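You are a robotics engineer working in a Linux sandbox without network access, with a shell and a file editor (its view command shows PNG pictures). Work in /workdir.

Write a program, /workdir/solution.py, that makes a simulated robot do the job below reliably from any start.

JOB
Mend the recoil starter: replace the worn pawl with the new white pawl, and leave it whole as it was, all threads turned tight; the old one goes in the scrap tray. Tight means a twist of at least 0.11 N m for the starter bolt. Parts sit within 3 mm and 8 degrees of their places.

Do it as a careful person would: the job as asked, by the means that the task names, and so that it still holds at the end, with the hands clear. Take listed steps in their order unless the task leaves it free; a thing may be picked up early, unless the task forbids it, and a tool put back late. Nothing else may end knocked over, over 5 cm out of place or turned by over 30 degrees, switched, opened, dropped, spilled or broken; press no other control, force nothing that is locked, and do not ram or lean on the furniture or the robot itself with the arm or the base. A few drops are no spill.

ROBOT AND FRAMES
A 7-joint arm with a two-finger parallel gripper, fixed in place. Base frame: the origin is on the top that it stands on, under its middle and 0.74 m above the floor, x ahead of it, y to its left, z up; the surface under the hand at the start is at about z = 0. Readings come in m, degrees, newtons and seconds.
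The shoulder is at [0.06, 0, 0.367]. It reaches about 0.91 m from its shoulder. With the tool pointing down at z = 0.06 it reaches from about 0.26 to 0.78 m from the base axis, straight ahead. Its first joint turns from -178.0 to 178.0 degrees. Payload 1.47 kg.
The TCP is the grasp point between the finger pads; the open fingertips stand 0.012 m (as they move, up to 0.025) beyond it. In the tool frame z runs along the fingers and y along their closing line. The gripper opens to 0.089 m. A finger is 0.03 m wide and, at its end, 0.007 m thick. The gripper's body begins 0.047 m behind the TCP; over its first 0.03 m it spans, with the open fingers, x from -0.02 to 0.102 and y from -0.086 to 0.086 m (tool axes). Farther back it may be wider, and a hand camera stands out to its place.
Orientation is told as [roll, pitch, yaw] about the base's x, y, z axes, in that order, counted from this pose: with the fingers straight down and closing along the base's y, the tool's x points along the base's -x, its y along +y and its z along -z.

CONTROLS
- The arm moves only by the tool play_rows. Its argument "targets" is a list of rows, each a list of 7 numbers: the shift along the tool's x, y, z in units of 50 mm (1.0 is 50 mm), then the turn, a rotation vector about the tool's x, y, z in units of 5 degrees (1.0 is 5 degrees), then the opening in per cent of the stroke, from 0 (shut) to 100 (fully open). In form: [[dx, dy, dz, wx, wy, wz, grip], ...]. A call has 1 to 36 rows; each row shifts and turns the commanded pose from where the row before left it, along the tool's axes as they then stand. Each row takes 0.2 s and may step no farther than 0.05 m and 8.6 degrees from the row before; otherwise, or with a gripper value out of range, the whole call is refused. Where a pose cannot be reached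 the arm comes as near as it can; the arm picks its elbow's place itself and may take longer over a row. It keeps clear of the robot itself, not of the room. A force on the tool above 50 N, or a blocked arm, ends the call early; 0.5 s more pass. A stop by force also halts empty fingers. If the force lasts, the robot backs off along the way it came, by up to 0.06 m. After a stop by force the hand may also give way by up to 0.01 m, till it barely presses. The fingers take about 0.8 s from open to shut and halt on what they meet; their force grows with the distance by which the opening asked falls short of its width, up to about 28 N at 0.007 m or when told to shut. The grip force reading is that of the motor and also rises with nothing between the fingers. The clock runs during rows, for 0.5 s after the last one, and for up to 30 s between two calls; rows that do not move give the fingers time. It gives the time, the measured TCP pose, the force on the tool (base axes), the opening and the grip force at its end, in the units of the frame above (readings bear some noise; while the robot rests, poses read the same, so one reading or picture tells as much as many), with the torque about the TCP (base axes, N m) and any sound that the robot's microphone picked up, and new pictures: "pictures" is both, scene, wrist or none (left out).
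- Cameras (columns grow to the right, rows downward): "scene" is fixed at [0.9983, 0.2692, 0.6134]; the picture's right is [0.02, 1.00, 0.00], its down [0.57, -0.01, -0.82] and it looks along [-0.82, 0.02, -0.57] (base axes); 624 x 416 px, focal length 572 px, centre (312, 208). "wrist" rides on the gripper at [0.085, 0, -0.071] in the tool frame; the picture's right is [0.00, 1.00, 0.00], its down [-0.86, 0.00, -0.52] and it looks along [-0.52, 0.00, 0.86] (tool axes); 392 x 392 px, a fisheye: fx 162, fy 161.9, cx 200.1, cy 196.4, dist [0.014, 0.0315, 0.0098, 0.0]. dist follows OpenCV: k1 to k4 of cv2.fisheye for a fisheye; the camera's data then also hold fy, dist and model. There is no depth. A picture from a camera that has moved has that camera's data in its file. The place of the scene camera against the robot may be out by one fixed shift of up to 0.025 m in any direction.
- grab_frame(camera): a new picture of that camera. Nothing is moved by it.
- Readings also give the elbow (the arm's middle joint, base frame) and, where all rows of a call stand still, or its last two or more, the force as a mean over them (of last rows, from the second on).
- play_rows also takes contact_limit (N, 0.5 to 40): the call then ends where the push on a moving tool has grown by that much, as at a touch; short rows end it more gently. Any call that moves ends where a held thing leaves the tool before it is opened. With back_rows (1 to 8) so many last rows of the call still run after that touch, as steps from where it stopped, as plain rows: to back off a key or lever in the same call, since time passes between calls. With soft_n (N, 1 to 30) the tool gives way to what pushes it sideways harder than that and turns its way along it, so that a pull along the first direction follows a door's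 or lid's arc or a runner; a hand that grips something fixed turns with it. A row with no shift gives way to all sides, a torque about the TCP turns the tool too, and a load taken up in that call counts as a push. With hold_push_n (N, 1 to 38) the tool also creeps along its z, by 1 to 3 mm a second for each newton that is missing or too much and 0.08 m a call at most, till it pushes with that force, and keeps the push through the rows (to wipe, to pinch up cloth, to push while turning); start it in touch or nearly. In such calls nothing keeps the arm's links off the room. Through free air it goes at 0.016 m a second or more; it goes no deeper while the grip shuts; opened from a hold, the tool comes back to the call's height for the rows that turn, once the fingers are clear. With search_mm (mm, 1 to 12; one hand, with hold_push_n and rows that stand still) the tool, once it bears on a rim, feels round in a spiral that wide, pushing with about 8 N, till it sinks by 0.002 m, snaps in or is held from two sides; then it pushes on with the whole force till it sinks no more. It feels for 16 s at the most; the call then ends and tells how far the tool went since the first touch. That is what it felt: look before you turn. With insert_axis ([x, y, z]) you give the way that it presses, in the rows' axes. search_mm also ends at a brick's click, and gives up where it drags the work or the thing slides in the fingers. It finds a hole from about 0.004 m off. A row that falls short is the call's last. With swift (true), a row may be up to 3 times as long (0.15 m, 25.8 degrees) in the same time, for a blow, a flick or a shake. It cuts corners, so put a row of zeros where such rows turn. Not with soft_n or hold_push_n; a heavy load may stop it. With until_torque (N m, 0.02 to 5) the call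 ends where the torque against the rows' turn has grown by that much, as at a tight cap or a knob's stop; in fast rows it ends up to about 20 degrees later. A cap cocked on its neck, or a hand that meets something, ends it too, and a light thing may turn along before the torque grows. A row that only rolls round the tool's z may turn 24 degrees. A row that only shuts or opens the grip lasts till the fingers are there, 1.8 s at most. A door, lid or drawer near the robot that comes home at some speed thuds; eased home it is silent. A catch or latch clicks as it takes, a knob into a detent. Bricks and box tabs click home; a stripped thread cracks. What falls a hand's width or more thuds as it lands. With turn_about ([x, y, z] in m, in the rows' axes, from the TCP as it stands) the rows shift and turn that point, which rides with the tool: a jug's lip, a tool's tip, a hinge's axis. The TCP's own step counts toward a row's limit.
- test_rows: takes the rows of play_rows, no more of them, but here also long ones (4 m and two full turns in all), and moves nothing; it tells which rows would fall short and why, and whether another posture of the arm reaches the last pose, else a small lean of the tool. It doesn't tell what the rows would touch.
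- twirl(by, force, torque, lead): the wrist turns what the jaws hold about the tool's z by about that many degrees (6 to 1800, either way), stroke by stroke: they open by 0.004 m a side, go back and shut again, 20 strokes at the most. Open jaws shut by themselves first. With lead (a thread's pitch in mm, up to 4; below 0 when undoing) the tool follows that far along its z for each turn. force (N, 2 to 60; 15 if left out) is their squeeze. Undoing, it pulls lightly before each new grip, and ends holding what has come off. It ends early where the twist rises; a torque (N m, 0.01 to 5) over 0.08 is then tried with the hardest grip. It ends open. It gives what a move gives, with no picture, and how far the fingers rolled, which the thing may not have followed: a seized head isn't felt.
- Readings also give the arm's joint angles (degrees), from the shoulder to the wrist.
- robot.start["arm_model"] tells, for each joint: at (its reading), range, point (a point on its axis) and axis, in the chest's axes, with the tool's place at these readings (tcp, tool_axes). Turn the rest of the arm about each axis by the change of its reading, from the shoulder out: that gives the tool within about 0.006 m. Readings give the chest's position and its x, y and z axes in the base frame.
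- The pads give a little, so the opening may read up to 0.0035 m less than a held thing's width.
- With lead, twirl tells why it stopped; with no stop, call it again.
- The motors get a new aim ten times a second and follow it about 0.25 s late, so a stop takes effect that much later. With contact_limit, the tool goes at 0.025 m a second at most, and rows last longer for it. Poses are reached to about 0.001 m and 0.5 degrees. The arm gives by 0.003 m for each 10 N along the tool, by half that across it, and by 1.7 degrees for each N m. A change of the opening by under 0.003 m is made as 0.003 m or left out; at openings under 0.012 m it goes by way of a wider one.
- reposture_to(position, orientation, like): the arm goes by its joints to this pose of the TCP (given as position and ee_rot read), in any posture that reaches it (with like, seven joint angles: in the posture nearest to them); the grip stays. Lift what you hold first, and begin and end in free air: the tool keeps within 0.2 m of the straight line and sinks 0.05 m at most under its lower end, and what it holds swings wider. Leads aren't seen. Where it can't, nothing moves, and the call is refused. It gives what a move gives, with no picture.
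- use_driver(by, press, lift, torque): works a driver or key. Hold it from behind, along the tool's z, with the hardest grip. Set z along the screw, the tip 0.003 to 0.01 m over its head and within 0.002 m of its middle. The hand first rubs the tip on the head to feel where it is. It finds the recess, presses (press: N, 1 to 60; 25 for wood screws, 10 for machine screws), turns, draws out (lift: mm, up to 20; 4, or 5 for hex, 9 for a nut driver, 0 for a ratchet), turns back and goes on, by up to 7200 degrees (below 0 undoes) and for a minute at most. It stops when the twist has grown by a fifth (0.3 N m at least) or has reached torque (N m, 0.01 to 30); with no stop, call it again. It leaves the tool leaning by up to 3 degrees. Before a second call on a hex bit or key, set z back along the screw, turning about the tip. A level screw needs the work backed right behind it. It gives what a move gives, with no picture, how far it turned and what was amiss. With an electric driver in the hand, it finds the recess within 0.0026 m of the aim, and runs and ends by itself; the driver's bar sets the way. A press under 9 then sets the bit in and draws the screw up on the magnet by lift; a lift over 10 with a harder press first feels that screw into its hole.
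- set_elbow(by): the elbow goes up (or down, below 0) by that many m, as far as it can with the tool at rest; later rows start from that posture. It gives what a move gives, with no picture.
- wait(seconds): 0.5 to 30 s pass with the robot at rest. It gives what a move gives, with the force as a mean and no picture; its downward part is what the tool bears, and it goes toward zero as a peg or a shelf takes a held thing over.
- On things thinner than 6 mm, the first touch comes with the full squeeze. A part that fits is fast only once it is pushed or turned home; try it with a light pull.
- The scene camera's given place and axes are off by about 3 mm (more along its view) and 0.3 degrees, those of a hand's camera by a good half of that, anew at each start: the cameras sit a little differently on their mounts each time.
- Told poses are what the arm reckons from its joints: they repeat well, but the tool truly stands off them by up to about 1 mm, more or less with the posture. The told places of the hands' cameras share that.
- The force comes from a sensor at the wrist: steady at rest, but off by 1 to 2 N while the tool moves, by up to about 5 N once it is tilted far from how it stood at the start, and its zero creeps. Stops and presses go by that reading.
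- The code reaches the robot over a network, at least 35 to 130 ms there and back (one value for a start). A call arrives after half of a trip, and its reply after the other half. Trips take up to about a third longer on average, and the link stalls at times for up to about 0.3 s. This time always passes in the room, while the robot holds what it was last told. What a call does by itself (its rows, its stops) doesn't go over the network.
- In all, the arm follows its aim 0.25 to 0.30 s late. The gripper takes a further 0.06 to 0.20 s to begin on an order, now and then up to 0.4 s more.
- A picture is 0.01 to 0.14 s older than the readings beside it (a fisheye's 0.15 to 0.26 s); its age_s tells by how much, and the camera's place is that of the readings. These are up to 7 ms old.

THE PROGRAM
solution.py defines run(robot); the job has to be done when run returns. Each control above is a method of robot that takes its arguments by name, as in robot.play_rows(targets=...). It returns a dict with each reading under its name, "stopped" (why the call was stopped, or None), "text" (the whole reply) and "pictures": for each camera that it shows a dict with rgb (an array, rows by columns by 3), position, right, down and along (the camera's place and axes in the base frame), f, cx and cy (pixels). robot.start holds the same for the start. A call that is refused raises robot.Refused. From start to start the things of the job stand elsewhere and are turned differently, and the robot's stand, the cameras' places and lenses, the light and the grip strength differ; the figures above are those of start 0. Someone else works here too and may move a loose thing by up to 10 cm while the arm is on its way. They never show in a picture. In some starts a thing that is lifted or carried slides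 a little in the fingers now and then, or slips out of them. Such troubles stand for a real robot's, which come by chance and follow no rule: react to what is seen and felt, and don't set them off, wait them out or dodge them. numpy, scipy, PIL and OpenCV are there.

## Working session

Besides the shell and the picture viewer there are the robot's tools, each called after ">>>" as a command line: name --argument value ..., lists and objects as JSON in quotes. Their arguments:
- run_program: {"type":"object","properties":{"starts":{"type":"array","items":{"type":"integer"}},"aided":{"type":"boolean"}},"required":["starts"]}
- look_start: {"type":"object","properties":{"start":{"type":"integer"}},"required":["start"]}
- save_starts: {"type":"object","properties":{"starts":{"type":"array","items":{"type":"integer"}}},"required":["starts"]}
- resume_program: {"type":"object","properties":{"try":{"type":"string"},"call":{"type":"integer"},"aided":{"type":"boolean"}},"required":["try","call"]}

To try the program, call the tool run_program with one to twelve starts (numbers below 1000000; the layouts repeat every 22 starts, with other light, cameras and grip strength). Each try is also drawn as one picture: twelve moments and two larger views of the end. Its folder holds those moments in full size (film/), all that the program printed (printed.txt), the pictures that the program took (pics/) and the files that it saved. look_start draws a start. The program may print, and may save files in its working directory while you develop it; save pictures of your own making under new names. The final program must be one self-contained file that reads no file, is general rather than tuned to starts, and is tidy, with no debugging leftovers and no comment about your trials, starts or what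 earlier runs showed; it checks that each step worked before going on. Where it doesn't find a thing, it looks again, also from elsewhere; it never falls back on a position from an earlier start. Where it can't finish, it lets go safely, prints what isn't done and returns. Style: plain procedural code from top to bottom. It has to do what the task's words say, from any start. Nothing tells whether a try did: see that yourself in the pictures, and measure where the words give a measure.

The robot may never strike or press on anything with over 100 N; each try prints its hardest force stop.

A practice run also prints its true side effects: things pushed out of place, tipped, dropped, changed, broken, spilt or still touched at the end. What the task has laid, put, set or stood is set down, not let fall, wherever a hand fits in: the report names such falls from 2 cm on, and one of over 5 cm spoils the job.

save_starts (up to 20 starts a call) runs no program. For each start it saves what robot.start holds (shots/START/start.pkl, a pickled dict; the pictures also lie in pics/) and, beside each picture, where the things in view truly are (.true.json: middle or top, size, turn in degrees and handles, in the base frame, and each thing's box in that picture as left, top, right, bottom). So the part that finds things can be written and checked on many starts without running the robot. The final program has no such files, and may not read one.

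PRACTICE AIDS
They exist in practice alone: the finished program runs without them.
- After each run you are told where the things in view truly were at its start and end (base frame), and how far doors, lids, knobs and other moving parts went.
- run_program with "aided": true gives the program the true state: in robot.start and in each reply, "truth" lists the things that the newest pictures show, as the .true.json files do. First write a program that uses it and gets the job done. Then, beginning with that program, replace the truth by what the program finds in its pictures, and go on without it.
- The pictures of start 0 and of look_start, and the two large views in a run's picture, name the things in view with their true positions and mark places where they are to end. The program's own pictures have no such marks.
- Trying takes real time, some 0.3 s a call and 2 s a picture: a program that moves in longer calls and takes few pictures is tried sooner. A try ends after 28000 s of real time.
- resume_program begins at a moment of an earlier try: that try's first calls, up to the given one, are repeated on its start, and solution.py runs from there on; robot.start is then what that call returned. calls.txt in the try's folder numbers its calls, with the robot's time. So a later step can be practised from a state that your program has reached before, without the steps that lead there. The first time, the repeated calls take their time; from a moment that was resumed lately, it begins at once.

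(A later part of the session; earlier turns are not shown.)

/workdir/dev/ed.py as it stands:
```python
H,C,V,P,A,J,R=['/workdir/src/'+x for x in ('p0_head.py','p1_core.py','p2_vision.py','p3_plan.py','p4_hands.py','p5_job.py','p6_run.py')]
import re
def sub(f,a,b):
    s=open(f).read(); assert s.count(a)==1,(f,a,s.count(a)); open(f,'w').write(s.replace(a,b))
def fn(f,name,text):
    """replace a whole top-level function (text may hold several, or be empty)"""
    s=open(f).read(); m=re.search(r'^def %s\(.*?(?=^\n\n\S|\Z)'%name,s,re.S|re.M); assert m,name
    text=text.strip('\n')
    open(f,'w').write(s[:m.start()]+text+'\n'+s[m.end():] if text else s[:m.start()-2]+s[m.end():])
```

>>> run_program --starts '[9,10,12,13,15,19]' --aided true

```text
start 9: the program crashed; ended at 0 s after 0 calls; force stops 0; side effects: none; picture: runs/024_start9/film.png
truly, at the start (base frame, m): recoil starter middle [0.028, -0.239, 0.031], turned -97.0 degrees; white pawl middle [0.099, -0.68, 0.011], turned 111.0 degrees; guide plate middle [0.029, -0.231, 0.051], turned -97.0 degrees; brake washer middle [0.029, -0.231, 0.059], turned -97.0 degrees; starter bolt middle [0.029, -0.231, 0.057], turned -97.0 degrees; worn pawl middle [0.037, -0.262, 0.032], turned -97.0 degrees; scrap top [0.1, -0.51, 0.004], turned 1.0 degrees; starter leaflet middle [0.333, -0.37, 0.133], turned -97.0 degrees; scrap tray middle [0.1, -0.51, 0.015], turned 1.0 degrees; pawl block middle [0.016, -0.615, 0.008], turned -91.0 degrees
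truly, at the end (base frame, m): recoil starter middle [0.028, -0.239, 0.031], turned -97.0 degrees; white pawl middle [0.099, -0.68, 0.011], turned 111.0 degrees; guide plate middle [0.029, -0.231, 0.051], turned -97.0 degrees; brake washer middle [0.029, -0.231, 0.059], turned -97.0 degrees; starter bolt middle [0.029, -0.231, 0.057], turned -97.0 degrees; worn pawl middle [0.037, -0.262, 0.032], turned -97.0 degrees; scrap top [0.1, -0.51, 0.004], turned 1.0 degrees; starter leaflet middle [0.333, -0.37, 0.133], turned -97.0 degrees; scrap tray middle [0.1, -0.51, 0.015], turned 1.0 degrees; pawl block middle [0.016, -0.615, 0.008], turned -91.0 degrees
Traceback (most recent call last):
  File "solution.py", line 1555, in <module>
    _begin, _attempt, _spot, _print, _run = begin, attempt, spot_fallen, print, run
                                                            ^^^^^^^^^^^
NameError: name 'spot_fallen' is not defined

start 10: the program crashed; ended at 0 s after 0 calls; force stops 0; side effects: none; picture: runs/024_start10/film.png
truly, at the start (base frame, m): recoil starter middle [0.13, -0.223, 0.031], turned -48.0 degrees; white pawl middle [0.514, -0.603, 0.011], turned 73.0 degrees; guide plate middle [0.125, -0.217, 0.051], turned -48.0 degrees; brake washer middle [0.125, -0.217, 0.059], turned -48.0 degrees; starter bolt middle [0.125, -0.217, 0.057], turned -48.0 degrees; worn pawl middle [0.153, -0.23, 0.032], turned -48.0 degrees; scrap top [0.372, -0.277, 0.004], turned 115.0 degrees; starter leaflet middle [0.591, -0.084, 0.133], turned -60.0 degrees; scrap tray middle [0.372, -0.277, 0.015], turned 115.0 degrees
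truly, at the end (base frame, m): recoil starter middle [0.13, -0.223, 0.031], turned -48.0 degrees; white pawl middle [0.514, -0.603, 0.011], turned 73.0 degrees; guide plate middle [0.125, -0.217, 0.051], turned -48.0 degrees; brake washer middle [0.125, -0.217, 0.059], turned -48.0 degrees; starter bolt middle [0.125, -0.217, 0.057], turned -48.0 degrees; worn pawl middle [0.153, -0.23, 0.032], turned -48.0 degrees; scrap top [0.372, -0.277, 0.004], turned 115.0 degrees; starter leaflet middle [0.591, -0.084, 0.133], turned -60.0 degrees; scrap tray middle [0.372, -0.277, 0.015], turned 115.0 degrees
Traceback (most recent call last):
  File "solution.py", line 1555, in <module>
    _begin, _attempt, _spot, _print, _run = begin, attempt, spot_fallen, print, run
                                                            ^^^^^^^^^^^
NameError: name 'spot_fallen' is not defined

start 12: the program crashed; ended at 0 s after 0 calls; force stops 0; side effects: none; picture: runs/024_start12/film.png
truly, at the start (base frame, m): recoil starter middle [0.383, 0.119, 0.031], turned -14.0 degrees; white pawl middle [0.525, 0.012, 0.011], turned -130.0 degrees; guide plate middle [0.375, 0.121, 0.051], turned -14.0 degrees; brake washer middle [0.375, 0.121, 0.059], turned -14.0 degrees; starter bolt middle [0.375, 0.121, 0.057], turned -14.0 degrees; scrap top [0.671, 0.172, 0.004], turned -2.0 degrees; starter leaflet middle [0.334, 0.363, 0.133], turned -4.0 degrees; scrap tray middle [0.671, 0.172, 0.015], turned -2.0 degrees
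truly, at the end (base frame, m): recoil starter middle [0.383, 0.119, 0.031], turned -14.0 degrees; white pawl middle [0.525, 0.012, 0.011], turned -130.0 degrees; guide plate middle [0.375, 0.121, 0.051], turned -14.0 degrees; brake washer middle [0.375, 0.121, 0.059], turned -14.0 degrees; starter bolt middle [0.375, 0.121, 0.057], turned -14.0 degrees; scrap top [0.671, 0.172, 0.004], turned -2.0 degrees; starter leaflet middle [0.334, 0.363, 0.133], turned -4.0 degrees; scrap tray middle [0.671, 0.172, 0.015], turned -2.0 degrees
Traceback (most recent call last):
  File "solution.py", line 1555, in <module>
    _begin, _attempt, _spot, _print, _run = begin, attempt, spot_fallen, print, run
                                                            ^^^^^^^^^^^
NameError: name 'spot_fallen' is not defined

start 13: the program crashed; ended at 0 s after 0 calls; force stops 0; side effects: none; picture: runs/024_start13/film.png
truly, at the start (base frame, m): recoil starter middle [0.329, -0.409, 0.031], turned 43.0 degrees; white pawl middle [0.2, 0.092, 0.011], turned 18.0 degrees; guide plate middle [0.323, -0.414, 0.051], turned 43.0 degrees; brake washer middle [0.323, -0.414, 0.059], turned 43.0 degrees; starter bolt middle [0.323, -0.414, 0.057], turned 43.0 degrees; worn pawl middle [0.336, -0.386, 0.032], turned 43.0 degrees; scrap top [0.231, -0.138, 0.004], turned 163.0 degrees; starter leaflet middle [0.022, -0.407, 0.133], turned 92.0 degrees; scrap tray middle [0.231, -0.138, 0.015], turned 163.0 degrees; pawl block middle [0.256, 0.066, 0.008], turned 124.0 degrees
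truly, at the end (base frame, m): recoil starter middle [0.329, -0.409, 0.031], turned 43.0 degrees; white pawl middle [0.2, 0.092, 0.011], turned 18.0 degrees; guide plate middle [0.323, -0.414, 0.051], turned 43.0 degrees; brake washer middle [0.323, -0.414, 0.059], turned 43.0 degrees; starter bolt middle [0.323, -0.414, 0.057], turned 43.0 degrees; worn pawl middle [0.336, -0.386, 0.032], turned 43.0 degrees; scrap top [0.231, -0.138, 0.004], turned 163.0 degrees; starter leaflet middle [0.022, -0.407, 0.133], turned 92.0 degrees; scrap tray middle [0.231, -0.138, 0.015], turned 163.0 degrees; pawl block middle [0.256, 0.066, 0.008], turned 124.0 degrees
Traceback (most recent call last):
  File "solution.py", line 1555, in <module>
    _begin, _attempt, _spot, _print, _run = begin, attempt, spot_fallen, print, run
                                                            ^^^^^^^^^^^
NameError: name 'spot_fallen' is not defined

start 15: the program crashed; ended at 0 s after 0 calls; force stops 0; side effects: none; picture: runs/024_start15/film.png
truly, at the start (base frame, m): recoil starter middle [0.334, 0.089, 0.031], turned 3.0 degrees; white pawl middle [0.498, -0.085, 0.006], turned 100.0 degrees; guide plate middle [0.326, 0.088, 0.051], turned 3.0 degrees; brake washer middle [0.326, 0.088, 0.059], turned 3.0 degrees; starter bolt middle [0.326, 0.088, 0.057], turned 3.0 degrees; worn pawl middle [0.355, 0.101, 0.032], turned 3.0 degrees; scrap top [0.665, 0.133, 0.004], turned -5.0 degrees; starter leaflet middle [0.314, 0.403, 0.133], turned 1.0 degrees; scrap tray middle [0.665, 0.133, 0.015], turned -5.0 degrees; pawl block middle [0.532, -0.056, 0.008], turned -13.0 degrees
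truly, at the end (base frame, m): recoil starter middle [0.334, 0.089, 0.031], turned 3.0 degrees; white pawl middle [0.498, -0.085, 0.006], turned 100.0 degrees; guide plate middle [0.326, 0.088, 0.051], turned 3.0 degrees; brake washer middle [0.326, 0.088, 0.059], turned 3.0 degrees; starter bolt middle [0.326, 0.088, 0.057], turned 3.0 degrees; worn pawl middle [0.355, 0.101, 0.032], turned 3.0 degrees; scrap top [0.665, 0.133, 0.004], turned -5.0 degrees; starter leaflet middle [0.314, 0.403, 0.133], turned 1.0 degrees; scrap tray middle [0.665, 0.133, 0.015], turned -5.0 degrees; pawl block middle [0.532, -0.056, 0.008], turned -13.0 degrees
Traceback (most recent call last):
  File "solution.py", line 1555, in <module>
    _begin, _attempt, _spot, _print, _run = begin, attempt, spot_fallen, print, run
                                                            ^^^^^^^^^^^
NameError: name 'spot_fallen' is not defined

start 19: the program crashed; ended at 0 s after 0 calls; force stops 0; side effects: none; picture: runs/024_start19/film.png
truly, at the start (base frame, m): recoil starter middle [0.251, -0.116, 0.031], turned -51.0 degrees; white pawl middle [0.218, -0.094, 0.032], turned 129.0 degrees; white pawl middle [0.106, -0.294, 0.011], turned -124.0 degrees; guide plate middle [0.246, -0.109, 0.051], turned -51.0 degrees; brake washer middle [0.246, -0.109, 0.059], turned -51.0 degrees; starter bolt middle [0.246, -0.109, 0.057], turned -51.0 degrees; scrap top [0.419, -0.28, 0.004], turned -56.0 degrees; pawl block middle [0.286, -0.333, 0.008], turned -56.0 degrees; scrap tray middle [0.419, -0.28, 0.015], turned -56.0 degrees
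truly, at the end (base frame, m): recoil starter middle [0.251, -0.116, 0.031], turned -51.0 degrees; white pawl middle [0.218, -0.094, 0.032], turned 129.0 degrees; white pawl middle [0.106, -0.294, 0.011], turned -124.0 degrees; guide plate middle [0.246, -0.109, 0.051], turned -51.0 degrees; brake washer middle [0.246, -0.109, 0.059], turned -51.0 degrees; starter bolt middle [0.246, -0.109, 0.057], turned -51.0 degrees; scrap top [0.419, -0.28, 0.004], turned -56.0 degrees; pawl block middle [0.286, -0.333, 0.008], turned -56.0 degrees; scrap tray middle [0.419, -0.28, 0.015], turned -56.0 degrees
Traceback (most recent call last):
  File "solution.py", line 1555, in <module>
    _begin, _attempt, _spot, _print, _run = begin, attempt, spot_fallen, print, run
                                                            ^^^^^^^^^^^
NameError: name 'spot_fallen' is not defined
```

```bash
cd /workdir && cat /tmp/x.py && ls -la src dev && cat mk.sh
```

```text
exec(open('/workdir/dev/ed.py').read())
sub(H,"BOLT_SHANK, BOLT_LENGTH, BOLT_FLATS, PITCH = 0.024, 0.034, 0.014, 0.00125","BOLT_SHANK, BOLT_HEAD, BOLT_FLATS, BOLT_THICK, PITCH = 0.022, 0.012, 0.014, 0.008, 0.00125   # origin under its flange")
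sub(H,"SWING, TWIST = 180.0","SWING, TWIST = 240.0")
sub(H,'SEATS = {"bolt": 0.040,','SEATS = {"bolt": 0.062,')
sub(H,'"bolt": (BOLT_FLATS, 0.027)','"bolt": (BOLT_FLATS, 0.005)')
sub(H,"the height of their foot, their width in the fingers, the fingertips' height above the foot","the height of their seat, their width in the fingers, the fingertips' height above the seat")
sub(H,"BLOCK_TOP, BLOCK_HOLE = 0.016, np.array([0.0, -0.012, 0.016])","BLOCK_TOP, BLOCK_HOLE, HOLE_DEPTH = 0.016, np.array([0.0, -0.012, 0.016]), 0.011")
sub(H,'"worn pawl": (1, 0, -1), "hole": (0.3, 0.4, 0.3)}','"worn pawl": (0.3, 1, -1.5), "bolt": (-0.7, 0.3, 1)}')
sub(H,'"block": (0.15, 0.6)','"block": (0.15, 0.55)')
sub(H,'"worn pawl": (0.15, 0.5)}','"worn pawl": (0.15, 0.5), "bolt": (0.1, 0.45)}')
sub(H,'{"pawl": 0.006, "worn pawl": 0.006}                #','{"pawl": 0.006, "worn pawl": 0.006, "bolt": 0.01}   #')
sub(H,"SURVEY_HEIGHT, MAP_CELL","BOLT_LIES = 73.5                                         # the roll of a bolt that lies on its flange and its foot\nSURVEY_HEIGHT, MAP_CELL")
sub(V,'''            "bolt": ([disc(0.0105, BOLT_SHANK - 0.002, BOLT_SHANK), disc(0.008, BOLT_SHANK, BOLT_LENGTH),
                      disc(0.004, 0, BOLT_SHANK)], []),
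            "hole": ([], [disc(0.004, 0)])}[name]''','''            "bolt": ([disc(0.0077, 0, BOLT_HEAD), disc(0.0105, 0, 0.002), disc(BOLT_THICK / 2, 0, -BOLT_SHANK)], [])}[name]''')
sub(V,'grid = level_grid(at_height(middle, z + pieces[0][:, 2].max()), half + size, cell)','grid = level_grid(at_height(middle, z + pieces[0][:, 2].max() * (name != "bolt")), half + size, cell)')
sub(V,'("starter", "washer", "plate") else 180','("starter", "washer", "plate", "bolt") else 180')
fn(V,'guesses','''
def guesses(pictures, name, pose, fallen):
    """The poses that a mark may stand for.  A fallen part may lie in more ways."""
    if name == "starter":
        return [np.r_[pose[:3], starter_turn(pictures, pose), 0]]
    if "pawl" in name:
        turns = [(flip, roll) for flip in (0, 180) for roll in (0, 90, 180, 270)]
    elif name == "bolt":
        turns = [(heading, BOLT_LIES) for heading in range(0, 360, 30)] + [(0, 0), (0, 180)] * fallen
    elif name in SEATS:
        turns = [(0, 0)] + [(heading, 20) for heading in range(0, 360, 60)] * fallen
    else:
        turns = [(flip, 0) for flip in range(0, ALIKE[name], 90)]
    return [pose + [0, 0, 0, heading, roll] for heading, roll in turns]
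''')
fn(V,'best_fit','''
def best_fit(pictures, name, found, fallen=False):
    """The pose that fits best among those that the marks stand for, and its share."""
    free = range(4 if "pawl" in name else 5) if fallen else FREE[name]
    fits = [fit_shape(pictures, name, guess, free) for _, pose in found for guess in guesses(pictures, name, pose, fallen)]
    return max(fits, key=lambda fit: fit[1], default=(None, 0.0))
''')
sub(C,'''        track_aim(job, places, axes, stopped)
''','''        track_aim(job, places, axes, stopped)
        if job["held"] and job["width"] < 0.003:
            raise Trouble(f"the {job['held'][0]} slipped from the fingers")
''')
fn(C,'spin','''
def spin(job, angle, sink=0.0, pace=20.0, push=0.0, **options):
    """Roll the upright hand clockwise, sinking a little and pushing lightly.  Returns why it stopped early, or None."""
    count, grip = int(np.ceil(abs(angle) / pace)), 100 * job["opening"] / STROKE
    rows = [[0, 0, sink / count / 0.05, 0, 0, angle / count / 5, grip]] * count
    if push:
        down, up = ([[0, 0, sign * push * GIVE[2] / 3 / 0.05, 0, 0, 0, grip]] * 3 for sign in (1, -1))
        rows = down + rows + up
    stopped = note(job, job["robot"].play_rows(targets=rows, **options))["stopped"]
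    job["aim"] = job["place"] if stopped else job["aim"] - sink * UP
    if stopped:
        turned = Rotation.from_matrix(job["aim_axes"].T @ job["axes"]).as_rotvec(degrees=True)[2]
        angle = angle / 2 + wrap(turned - angle / 2)
    job["aim_axes"] = job["aim_axes"] @ turn("z", angle)
    return stopped
''')
sub(C,'''"no force": np.zeros(3), "tried": [],
''','''"no force": np.zeros(3), "tried": [], "side": 0, "astray": None,
           "seated": {"bolt", "washer", "plate", "worn pawl", "good pawl"},
''')
fn(P,'obstacles','''
def seat(job, name):
    """The pose of a part in its place on the starter.  The worn pawl's side is 0 or 180 degrees from the handle."""
    starter = job["things"]["starter"]
    if name in SEATS:
        return raised(starter, SEATS[name])
    reel = starter + [0, 0, 0, job["side"] + 180 * (name == "good pawl"), 0]
    return np.r_[placed(reel, [PEG_OUT, -PEG_END[1], REEL_TOP + PAWL_THICK / 2]), reel[3:]]


def obstacles(job, without=()):
    """Points on all that the hand must not touch."""
    extras = {"starter": [box(0.013, 0.042, 0.03) + [HANDLE_OUT, 0, 0], disc(0.06, 0.026), disc(0.04, REEL_TOP),
                          disc(0.0105, SEATS["plate"]), disc(0.007, POST_TOP)],
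              "block": [box(0.013, 0.016, BLOCK_TOP)], "plate": [disc(HUB_WIDTH / 2, 0.013)]}
    points, things = [job["fixed"]], dict(job["things"])
    things.update({name: seat(job, name) for name in job["seated"] if "starter" in things})
    for name, pose in things.items():
        if name not in without:
            points += [edge_points(placed(pose, piece), 0.006) for piece in shape_of(name)[0] + extras.get(name, [])]
    return np.vstack(points)
''')
sub(P,'''def in_reach(place):''','''def locate(job, name):
    """Find a part that got away, at any height: near where it was, on the starter, in the tray, or on the bench."""
    things = job["things"]
    for spot in (things.pop(name, things["starter"]), things["starter"], things["tray"]):
        for _ in range(2):
            pictures = [look_down_on(job, spot[:3] + 0.045 * toward(angle), height=0.2) for angle in (0, 120, 240)]
            pose, share = spot_fallen(job, name, pictures, spot)
            if share < SURE[name][1] - 0.1:
                break
            if np.linalg.norm(pose[:2] - spot[:2]) < 0.045:
                return pose
            spot = pose
    return find(job, name)


def spot_fallen(job, name, pictures, middle):
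    """The likeliest pose of a fallen part near `middle`, and its share."""
    found = [mark for z in np.arange(0, 0.07, 0.015) for mark in marks(pictures, name, middle, 0.13, z + LYING.get(name, 0))
             if on_grid(job["grid"], job["bench"], mark[1])[0]
             and (name != "pawl" or np.linalg.norm(mark[1][:2] - seat(job, "good pawl")[:2]) > 0.012)]
    return best_fit(pictures, name, sorted(found, key=lambda mark: -mark[0])[:6], fallen=True)


def in_reach(place):''')
sub(P,'''    """Go to a pose that hangs on where a thing is, and look again from there.  Gives its pose and the picture."""
    for _ in range(4):
        old = job["things"][name]
        travel(job, pose_by(old))''','''    """Go to a pose that hangs on where a thing is, and look again from there.  Gives the thing's pose."""
    for _ in range(4):
        old = job["things"][name]
        travel(job, pose_by())''')
sub(P,"            return pose, picture\n","            return pose\n")
sub(P,"ALIKE[name])\n","180 if name == \"block\" and job[\"bolt stands\"] else ALIKE[name])\n")
sub(C,'"astray": None,\n','"astray": None, "bolt stands": False,\n')
dev:
total 204
drwxr-xr-x 2 agent agent 4096 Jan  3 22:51 .
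drwxr-xr-x 9 agent agent 4096 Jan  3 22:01 ..
-rw-r--r-- 1 agent agent 4526 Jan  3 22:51 dbg0.py
-rw-r--r-- 1 agent agent    1 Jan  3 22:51 e0.py
-rw-r--r-- 1 agent agent 1471 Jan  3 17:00 e1.py
-rw-r--r-- 1 agent agent 2338 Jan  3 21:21 e10.py
-rw-r--r-- 1 agent agent 1036 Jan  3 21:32 e11.py
-rw-r--r-- 1 agent agent  515 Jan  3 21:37 e12.py
-rw-r--r-- 1 agent agent 2142 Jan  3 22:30 e13.py
-rw-r--r-- 1 agent agent 1230 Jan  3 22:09 e14.py
-rw-r--r-- 1 agent agent 1073 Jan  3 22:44 e15.py
-rw-r--r-- 1 agent agent  844 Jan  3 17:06 e2.py
-rw-r--r-- 1 agent agent  722 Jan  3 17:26 e3.py
-rw-r--r-- 1 agent agent  675 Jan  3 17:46 e4.py
-rw-r--r-- 1 agent agent 1081 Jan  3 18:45 e5.py
-rw-r--r-- 1 agent agent 1942 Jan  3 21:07 e6.py
-rw-r--r-- 1 agent agent  172 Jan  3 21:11 e7.py
-rw-r--r-- 1 agent agent 2210 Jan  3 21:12 e8.py
-rw-r--r-- 1 agent agent 1564 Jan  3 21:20 e9.py
-rw-r--r-- 1 agent agent  584 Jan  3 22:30 ed.py
-rw-r--r-- 1 agent agent 1481 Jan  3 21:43 env.py
-rw-r--r-- 1 agent agent 2679 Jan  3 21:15 fit1.py
-rw-r--r-- 1 agent agent 2522 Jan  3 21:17 fit2.py
-rw-r--r-- 1 agent agent 1606 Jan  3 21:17 fitlib.py
-rw-r--r-- 1 agent agent 2213 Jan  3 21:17 kin.py
-rw-r--r-- 1 agent agent 3403 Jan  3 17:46 lib0.py
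-rw-r--r-- 1 agent agent  781 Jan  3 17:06 mos.py
-rw-r--r-- 1 agent agent 1062 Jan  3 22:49 pecks.py
-rw-r--r-- 1 agent agent  955 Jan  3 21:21 t1.py
-rw-r--r-- 1 agent agent  910 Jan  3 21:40 t10.py
-rw-r--r-- 1 agent agent  688 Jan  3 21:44 t11.py
-rw-r--r-- 1 agent agent 1000 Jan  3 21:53 t12.py
-rw-r--r-- 1 agent agent  939 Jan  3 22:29 t13.py
-rw-r--r-- 1 agent agent  796 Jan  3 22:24 t14.py
-rw-r--r-- 1 agent agent  782 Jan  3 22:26 t15.py
-rw-r--r-- 1 agent agent  904 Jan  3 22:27 t16.py
-rw-r--r-- 1 agent agent  479 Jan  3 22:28 t17.py
-rw-r--r-- 1 agent agent  878 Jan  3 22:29 t18.py
-rw-r--r-- 1 agent agent  388 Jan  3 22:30 t19.py
-rw-r--r-- 1 agent agent  291 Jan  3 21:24 t2.py
-rw-r--r-- 1 agent agent  210 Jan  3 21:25 t3.py
-rw-r--r-- 1 agent agent 1288 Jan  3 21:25 t4.py
-rw-r--r-- 1 agent agent  794 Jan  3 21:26 t5.py
-rw-r--r-- 1 agent agent  981 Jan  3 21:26 t6.py
-rw-r--r-- 1 agent agent  932 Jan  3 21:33 t7.py
-rw-r--r-- 1 agent agent  508 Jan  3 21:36 t8.py
-rw-r--r-- 1 agent agent  573 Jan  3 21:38 t9.py
-rw-r--r-- 1 agent agent  522 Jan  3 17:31 v1.py
-rw-r--r-- 1 agent agent  157 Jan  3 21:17 v2.py
-rw-r--r-- 1 agent agent 1767 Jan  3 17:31 viz.py

src:
total 88
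drwxr-xr-x 2 agent agent  4096 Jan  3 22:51 .
drwxr-xr-x 9 agent agent  4096 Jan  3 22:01 ..
-rw-r--r-- 1 agent agent  3789 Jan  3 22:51 p0_head.py
-rw-r--r-- 1 agent agent 10311 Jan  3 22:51 p1_core.py
-rw-r--r-- 1 agent agent 19300 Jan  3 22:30 p2_vision.py
-rw-r--r-- 1 agent agent 14083 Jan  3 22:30 p3_plan.py
-rw-r--r-- 1 agent agent 11312 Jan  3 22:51 p4_hands.py
-rw-r--r-- 1 agent agent 11456 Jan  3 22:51 p5_job.py
-rw-r--r-- 1 agent agent  3075 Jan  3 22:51 p6_run.py
#!/bin/bash
cd /workdir; cat src/p*.py dev/dbg0.py "$@" > solution.py; python3 -m pyflakes solution.py 2>/dev/null || python3 -c "import ast;ast.parse(open('solution.py').read())"
```

```bash
cd /workdir && cat src/p0_head.py src/p1_core.py
```

```text
"""Mend the recoil starter: swap its worn pawl for the new white one and close it up again.

A pose of the hand is (x, y, z, heading, lean), in metres and degrees.  The heading is the
way the hand camera sticks out; a positive lean points the fingers that way, camera up.
The closing line of the fingers is always level.  The pose of a thing is (x, y, z, heading,
roll), where only the pawl ever has a roll.  All state lives in the dict `job`.
"""
import cv2
import numpy as np
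from scipy import ndimage
from scipy.optimize import least_squares
from scipy.spatial.transform import Rotation

UP = np.array([0.0, 0.0, 1.0])

# The robot.
SHOULDER = np.array([0.06, 0.0, 0.367])
UPPER_ARM, FOREARM = (0.293, 0.0525), (0.3425, 0.0775)   # length along the link, sideways offset
WRIST_BACK, WRIST_SIDE = 0.247, 0.076
STROKE = 0.089
FINGER_HALF = 0.015
GIVE = np.array([0.00015, 0.00015, 0.0003])              # m per N, tool axes
CAMERA = np.array([0.085, 0.0, -0.071])                  # the hand camera, tool frame
STAND = np.array([(0.135, 0.21, 0.1), (-0.135, 0.21, 0.1), (-0.135, -0.13, 0.1), (0.135, -0.13, 0.1)])
STAND_POST = (-0.1, 0.165)
LOW_LEAN = 65.0                                          # the flattest that the hand comes down to the bench

# The starter: origin under its post, x toward the pull handle.
RIM_TOP, RIM_OUTER, RIM_INNER = 0.030, 0.084, 0.0723
LUG_ANGLES, LUG_CIRCLE, LUG_RADIUS, LUG_HOLE = (60, 180, 300), 0.092, 0.008, 0.003
HANDLE_OUT = 0.112
REEL_TOP, POST_TOP, PEG_OUT = 0.0314, 0.061, 0.029
PLATE_RADIUS, HUB_WIDTH, WASHER_WIDTH, WASHER_THICK = 0.038, 0.024, 0.033, 0.005
BOLT_SHANK, BOLT_HEAD, BOLT_FLATS, BOLT_THICK, PITCH = 0.022, 0.012, 0.014, 0.008, 0.00125   # origin under its flange
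SWING, TWIST = 240.0, 0.18                               # one stroke of the wrist; N m to tighten to
PRESS = 15.0                                             # N on the bolt that keep the starter from turning with it
THREAD = 0.0078                                          # how far the bolt rises before it is free
# For the parts on the post: the height of their seat, their width in the fingers, the fingertips' height above the seat.
SEATS = {"bolt": 0.062, "washer": 0.057, "plate": 0.044}
GRIPS = {"bolt": (BOLT_FLATS, 0.005), "washer": (WASHER_WIDTH, 0.0), "plate": (HUB_WIDTH, 0.0048)}

# A pawl: origin in the middle of its body, y toward the tip, x toward the bent side, the peg along -z.
PAWL_LENGTH, PAWL_WIDTH, PAWL_THICK = 0.036, 0.012, 0.012
PAWL_CORNERS = [(0.005, 0.005), (0.001, 0.018), (-0.006, 0.014)]
PEG_END, PEG_RADIUS = np.array([0.0, -0.012, -0.0155]), 0.0035

BLOCK_TOP, BLOCK_HOLE, HOLE_DEPTH = 0.016, np.array([0.0, -0.012, 0.016]), 0.011

# Mixes of red, green and blue in which each thing stands out bright.
TINTS = {"starter": (1, -1, 0), "tray": (-1, 1, 0), "block": (0.2, 1, -0.4), "pawl": (-0.3, 0.3, 1),
         "washer": (-1, 0, 1), "plate": (-0.3, 1.3, -1), "worn pawl": (0.3, 1, -1.5), "bolt": (-0.7, 0.3, 1)}
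# The least contrast and the least share of fitting outline for a thing to count as seen.
SURE = {"starter": (0.4, 0.5), "tray": (0.22, 0.4), "block": (0.15, 0.55), "pawl": (0.3, 0.62),
        "washer": (0.3, 0.5), "plate": (0.2, 0.5), "worn pawl": (0.15, 0.5), "bolt": (0.1, 0.45)}
# Which parts of a thing's pose can be seen, and the turn after which it looks alike.
FREE = {name: (0, 1) if name in ("washer", "plate") else (0, 1, 3) for name in SURE}
ALIKE = {"starter": 120, "tray": 180, "block": 360, "washer": 0.01, "plate": 0.01}
LYING = {"pawl": 0.006, "worn pawl": 0.006}              # height of the origin of a thing that lies on the bench
SURVEY_HEIGHT, MAP_CELL = 0.31, 0.004
OVER_ALL = 0.105                                         # below this height the hand comes down slowly
LEAFLET_LEAN = 30.0


class Trouble(Exception):
    """A step did not work out."""


# ---------------------------------------------------------------- geometry

def wrap(angle, period=360.0):
    return (angle + period / 2) % period - period / 2


def turn(axis, angle):
    return Rotation.from_euler(axis, angle, degrees=True).as_matrix()


def toward(heading):
    a = np.radians(heading)
    return np.stack([np.cos(a), np.sin(a), 0 * a], -1)


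def unit(v):
    return v / (np.linalg.norm(v, axis=-1, keepdims=True) + 1e-12)


def at_height(place, z):
    return np.array([place[0], place[1], z])


def bearing(place):
    """Direction of a place as seen from the arm's first joint."""
    place = np.asarray(place)
    return np.degrees(np.arctan2(place[..., 1] - SHOULDER[1], place[..., 0] - SHOULDER[0]))


def hand_axes(heading, lean):
    angles = np.stack(np.broadcast_arrays(heading, -np.asarray(lean), 180.0), -1)
    return turn("ZYX", angles)


def tip_reach(width):
    """How far the fingertips stand beyond the TCP at an opening."""
    return float(np.interp(width, [0, 0.008, 0.018, 0.031, 0.045, 0.067, 0.089],
                           [0.0245, 0.025, 0.0253, 0.0249, 0.0237, 0.0197, 0.0122]))


def pose_for(place, point, heading, lean=0.0):
    """The pose that brings `point` (tool frame) to `place`."""
    return np.r_[np.asarray(place) - hand_axes(heading, lean) @ point, heading, lean]


def raised(pose, dz):
    return pose + [0, 0, dz, 0, 0]


# ---------------------------------------------------------------- reach and clearance

def postures(job, poses):
    """Best arm posture for each pose: joint angles, cost (inf if out of reach), wrist, elbow."""
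    def angle(a, b, about):
        return np.degrees(np.arctan2(np.sum(np.cross(a, b) * about, -1), np.sum(a * b, -1)))

    poses = np.atleast_2d(poses)
    axes = hand_axes(poses[:, 3], poses[:, 4])
    q7 = np.tile(np.arange(-165.0, 166.0, 7.5), 2)
    branch = np.repeat([1.0, -1.0], len(q7) // 2)[:, None]
    z = axes[:, None, :, 2]
    x6 = np.einsum("nij,kj->nki", axes, toward(-q7))
    wrist = poses[:, None, :3] - WRIST_BACK * z - WRIST_SIDE * x6
    a6 = np.cross(x6, z)
    span = np.linalg.norm(wrist - SHOULDER, axis=-1, keepdims=True)
    out = (wrist - SHOULDER) / span
    upper, fore = np.hypot(*UPPER_ARM), np.hypot(*FOREARM)
    with np.errstate(invalid="ignore", divide="ignore"):
        along = (span ** 2 + upper ** 2 - fore ** 2) / (2 * span)
        aside = np.sqrt(upper ** 2 - along ** 2)
        slope3 = np.arctan2(aside, along) + np.arctan2(UPPER_ARM[1], UPPER_ARM[0])
        slope5 = np.arctan2(-aside, span - along) - np.arctan2(FOREARM[1], FOREARM[0])
        share = np.sum(a6 * out, -1, keepdims=True)
        rest = unit(a6 - share * out)
        c = -share / np.tan(slope5) / np.sqrt(1 - share ** 2)
        side = c * rest + branch * np.sqrt(1 - c ** 2) * np.cross(out, rest)
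        a3 = np.cos(slope3) * out + np.sin(slope3) * side
        a5 = np.cos(slope5) * out + np.sin(slope5) * side
        a4 = np.cross(side, out)
        a2 = unit(np.cross(UP, a3))
        a2 *= np.sign(np.sum(a2 * a4, -1, keepdims=True))
        q = np.stack([np.degrees(np.arctan2(-a2[..., 0], a2[..., 1])), angle(UP, a3, a2), angle(a2, a4, a3),
                      np.degrees(slope3 - slope5)[..., 0], angle(a4, a6, a5), angle(a5, z, a6),
                      np.broadcast_to(q7, span.shape[:2])], -1)
        elbow = SHOULDER + along * out + aside * side
        low, high = job["limits"].T
        margin = np.minimum(q - low, high - q)
        margin[..., 3] = np.minimum(margin[..., 3] + 6, q[..., 3] - 30)
        margin[..., 5] = np.minimum(margin[..., 5], q[..., 5] + 5)
        cost = (np.sum((np.maximum(25 - margin, 0) / 20) ** 2, -1) + 3 * a4[..., 2] ** 2
                + 0.3 * (q[..., 6] / 150) ** 2 + 0.5 * (q[..., 4] / 90) ** 2)
        good = (margin.min(-1) > 6) & (side[..., 2] > 0.4) & (abs(a4[..., 2]) < 0.6)
    cost = np.where(good, cost, np.inf)
    best = np.arange(len(poses)), np.argmin(cost, 1)
    return q[best], cost[best], wrist[best], elbow[best]


# ---------------------------------------------------------------- moving

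def note(job, reply):
    job["reply"] = reply
    job["place"] = np.array(reply["position"], float)
    job["axes"] = turn("xyz", reply["ee_rot"]) @ np.diag([-1.0, 1.0, -1.0])
    job["force"] = reply["contact_force"] - job["no force"]
    job["width"] = reply["width"]
    return reply


def pose_now(job):
    """The pose that the arm was last told to hold."""
    axes = job["aim_axes"]
    heading = np.degrees(np.arctan2(axes[0, 1], -axes[1, 1]))
    return np.r_[job["aim"], heading, np.degrees(np.arctan2(axes[2, 0], -axes[2, 2]))]


def play(job, poses, **options):
    """One row for each pose.  Returns why the arm stopped early, or None."""
    for first in range(0, len(poses), 36):
        part = np.array(poses[first:first + 36])
        places = np.vstack([job["aim"], part[:, :3]])
        axes = np.concatenate([job["aim_axes"][None], hand_axes(part[:, 3], part[:, 4])])
        back = axes[:-1].transpose(0, 2, 1)
        shifts = np.einsum("nij,nj->ni", back, np.diff(places, axis=0))
        turns = Rotation.from_matrix(back @ axes[1:]).as_rotvec(degrees=True)
        rows = np.c_[shifts / 0.05, turns / 5, np.full(len(part), 100 * job["opening"] / STROKE)]
        if np.linalg.norm(turns[0]) > 8.5:
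            level_hand(job)
            return play(job, poses[first:], **options)
        stopped = note(job, job["robot"].play_rows(targets=np.round(rows, 6).tolist(), **options))["stopped"]
        track_aim(job, places, axes, stopped)
        if stopped:
            return stopped
    return None


def level_hand(job):
    """Take out the sideways tilt that an arm at the end of its reach may be left with."""
    axes = hand_axes(*pose_now(job)[3:])
    tilt = Rotation.from_matrix(job["aim_axes"].T @ axes).as_rotvec(degrees=True)
    count = int(np.linalg.norm(tilt) / 8) + 1
    row = [0, 0, 0, *(tilt / count / 5).tolist(), 100 * job["opening"] / STROKE]
    note(job, job["robot"].play_rows(targets=[row] * count))
    job["aim_axes"] = axes


def track_aim(job, places, axes, stopped):
    """Follow the commanded pose: readings scatter around it, so they only nudge the estimate."""
    seen = job["place"] - job["axes"] @ (GIVE * (job["force"] @ job["axes"]))
    aim, aim_axes = places[-1], axes[-1]
    if stopped:
        share = np.linspace(0, 1, 100)[:, None, None]
        way = (places[:-1] + share * np.diff(places, axis=0)).reshape(-1, 3)
        aim = way[np.argmin(np.linalg.norm(way - seen, axis=1))]
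    moved = np.ptp(places, axis=0).max() > 0.001
    job["aim"] = aim + (seen - aim) * np.where(abs(seen - aim) > 0.0018, 1.0, 0.15 * moved)
    off = Rotation.from_matrix(aim_axes.T @ job["axes"]).as_rotvec(degrees=True)
    turned = abs(axes - axes[0]).max() > 0.05
    off *= np.where(abs(off) > 1.2, 1.0, 0.15 * turned)
    job["aim_axes"] = aim_axes @ Rotation.from_rotvec(off, degrees=True).as_matrix()


def leg(start, end, step, swing):
    """Poses from start to end; long legs curve around the robot, and the wrist stays in range."""
    end = np.array(end, float)
    a, b = bearing(start), bearing(end)
    end[3] = start[3] + wrap(end[3] - start[3])
    if abs(end[3] - start[3] - (b - a)) > 20:
        end[3] = start[3] + (b - a) + wrap(end[3] - b) - wrap(start[3] - a)
    near, far = (np.hypot(*(p[:2] - SHOULDER[:2])) for p in (start, end))
    length = np.linalg.norm([far - near, np.radians(b - a) * max(near, far), end[2] - start[2]])
    count = int(np.ceil(max(length / step, np.hypot(*(end - start)[3:]) / swing, 1)))
    share = np.arange(1, count + 1) / count
    poses = start + share[:, None] * (end - start)
    if length > 0.06:
        poses[:, :2] = SHOULDER[:2] + (near + share * (far - near))[:, None] * toward(a + share * (b - a))[:, :2]
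    return list(poses)


def go(job, *stations, step=0.03, swing=8.0, rest=0, **options):
    poses = [pose_now(job)]
    for station in stations:
        poses += leg(poses[-1], station, step, swing)
    return play(job, poses[1:] + poses[-1:] * rest, **options)


def feel_down(job, depth, limit=3.0, step=0.002):
    """Sink by up to `depth`.  True if something was met."""
    return bool(go(job, raised(pose_now(job), -depth), step=step, contact_limit=limit))


def set_opening(job, width):
    job["opening"] = min(width, STROKE)
    note(job, job["robot"].play_rows(targets=[[0, 0, 0, 0, 0, 0, 100 * job["opening"] / STROKE]]))


def spin(job, angle, sink=0.0, pace=20.0, **options):
    """Roll the upright hand clockwise, sinking a little on the way.  Returns why it stopped early, or None."""
    count = int(np.ceil(abs(angle) / pace))
    rows = [[0, 0, sink / count / 0.05, 0, 0, angle / count / 5, 100 * job["opening"] / STROKE]] * count
    stopped = note(job, job["robot"].play_rows(targets=rows, **options))["stopped"]
    job["aim"] = job["place"] if stopped else job["aim"] - sink * UP
    if stopped:
        turned = Rotation.from_matrix(job["aim_axes"].T @ job["axes"]).as_rotvec(degrees=True)[2]
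        angle = angle / 2 + wrap(turned - angle / 2)
    job["aim_axes"] = job["aim_axes"] @ turn("z", angle)
    return stopped


def bear_down(job, push):
    """Shift the aim slowly till the hand pushes down with about that force."""
    for _ in range(3):
        missing = push - job["force"][2]
        if abs(missing) > 2.5:
            go(job, raised(pose_now(job), -GIVE[2] * missing), step=0.0004 if missing > 0 else 0.001, rest=3)


def raise_elbow(job):
    """The arm lets its elbow wander; bring it back up, the tool at rest."""
    _, cost, _, elbow = postures(job, pose_now(job))
    missing = elbow[0, 2] - job["reply"]["elbow"][2]
    if np.isfinite(cost[0]) and missing > 0.025:
        note(job, job["robot"].set_elbow(by=float(missing)))


def begin(robot):
    job = {"robot": robot, "opening": STROKE, "mount": np.zeros(6), "things": {}, "held": None,
           "no force": np.zeros(3), "tried": [],
           "limits": np.array(robot.start["arm_model"]["range"]),
           "fixed": np.vstack([edge_points(STAND, 0.02)] + [disc(0.03, z, at=STAND_POST)[::4] for z in (0.2, 0.3, 0.4)])}
    note(job, robot.start)
    job["aim"], job["aim_axes"] = job["place"], job["axes"]
    return job
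```

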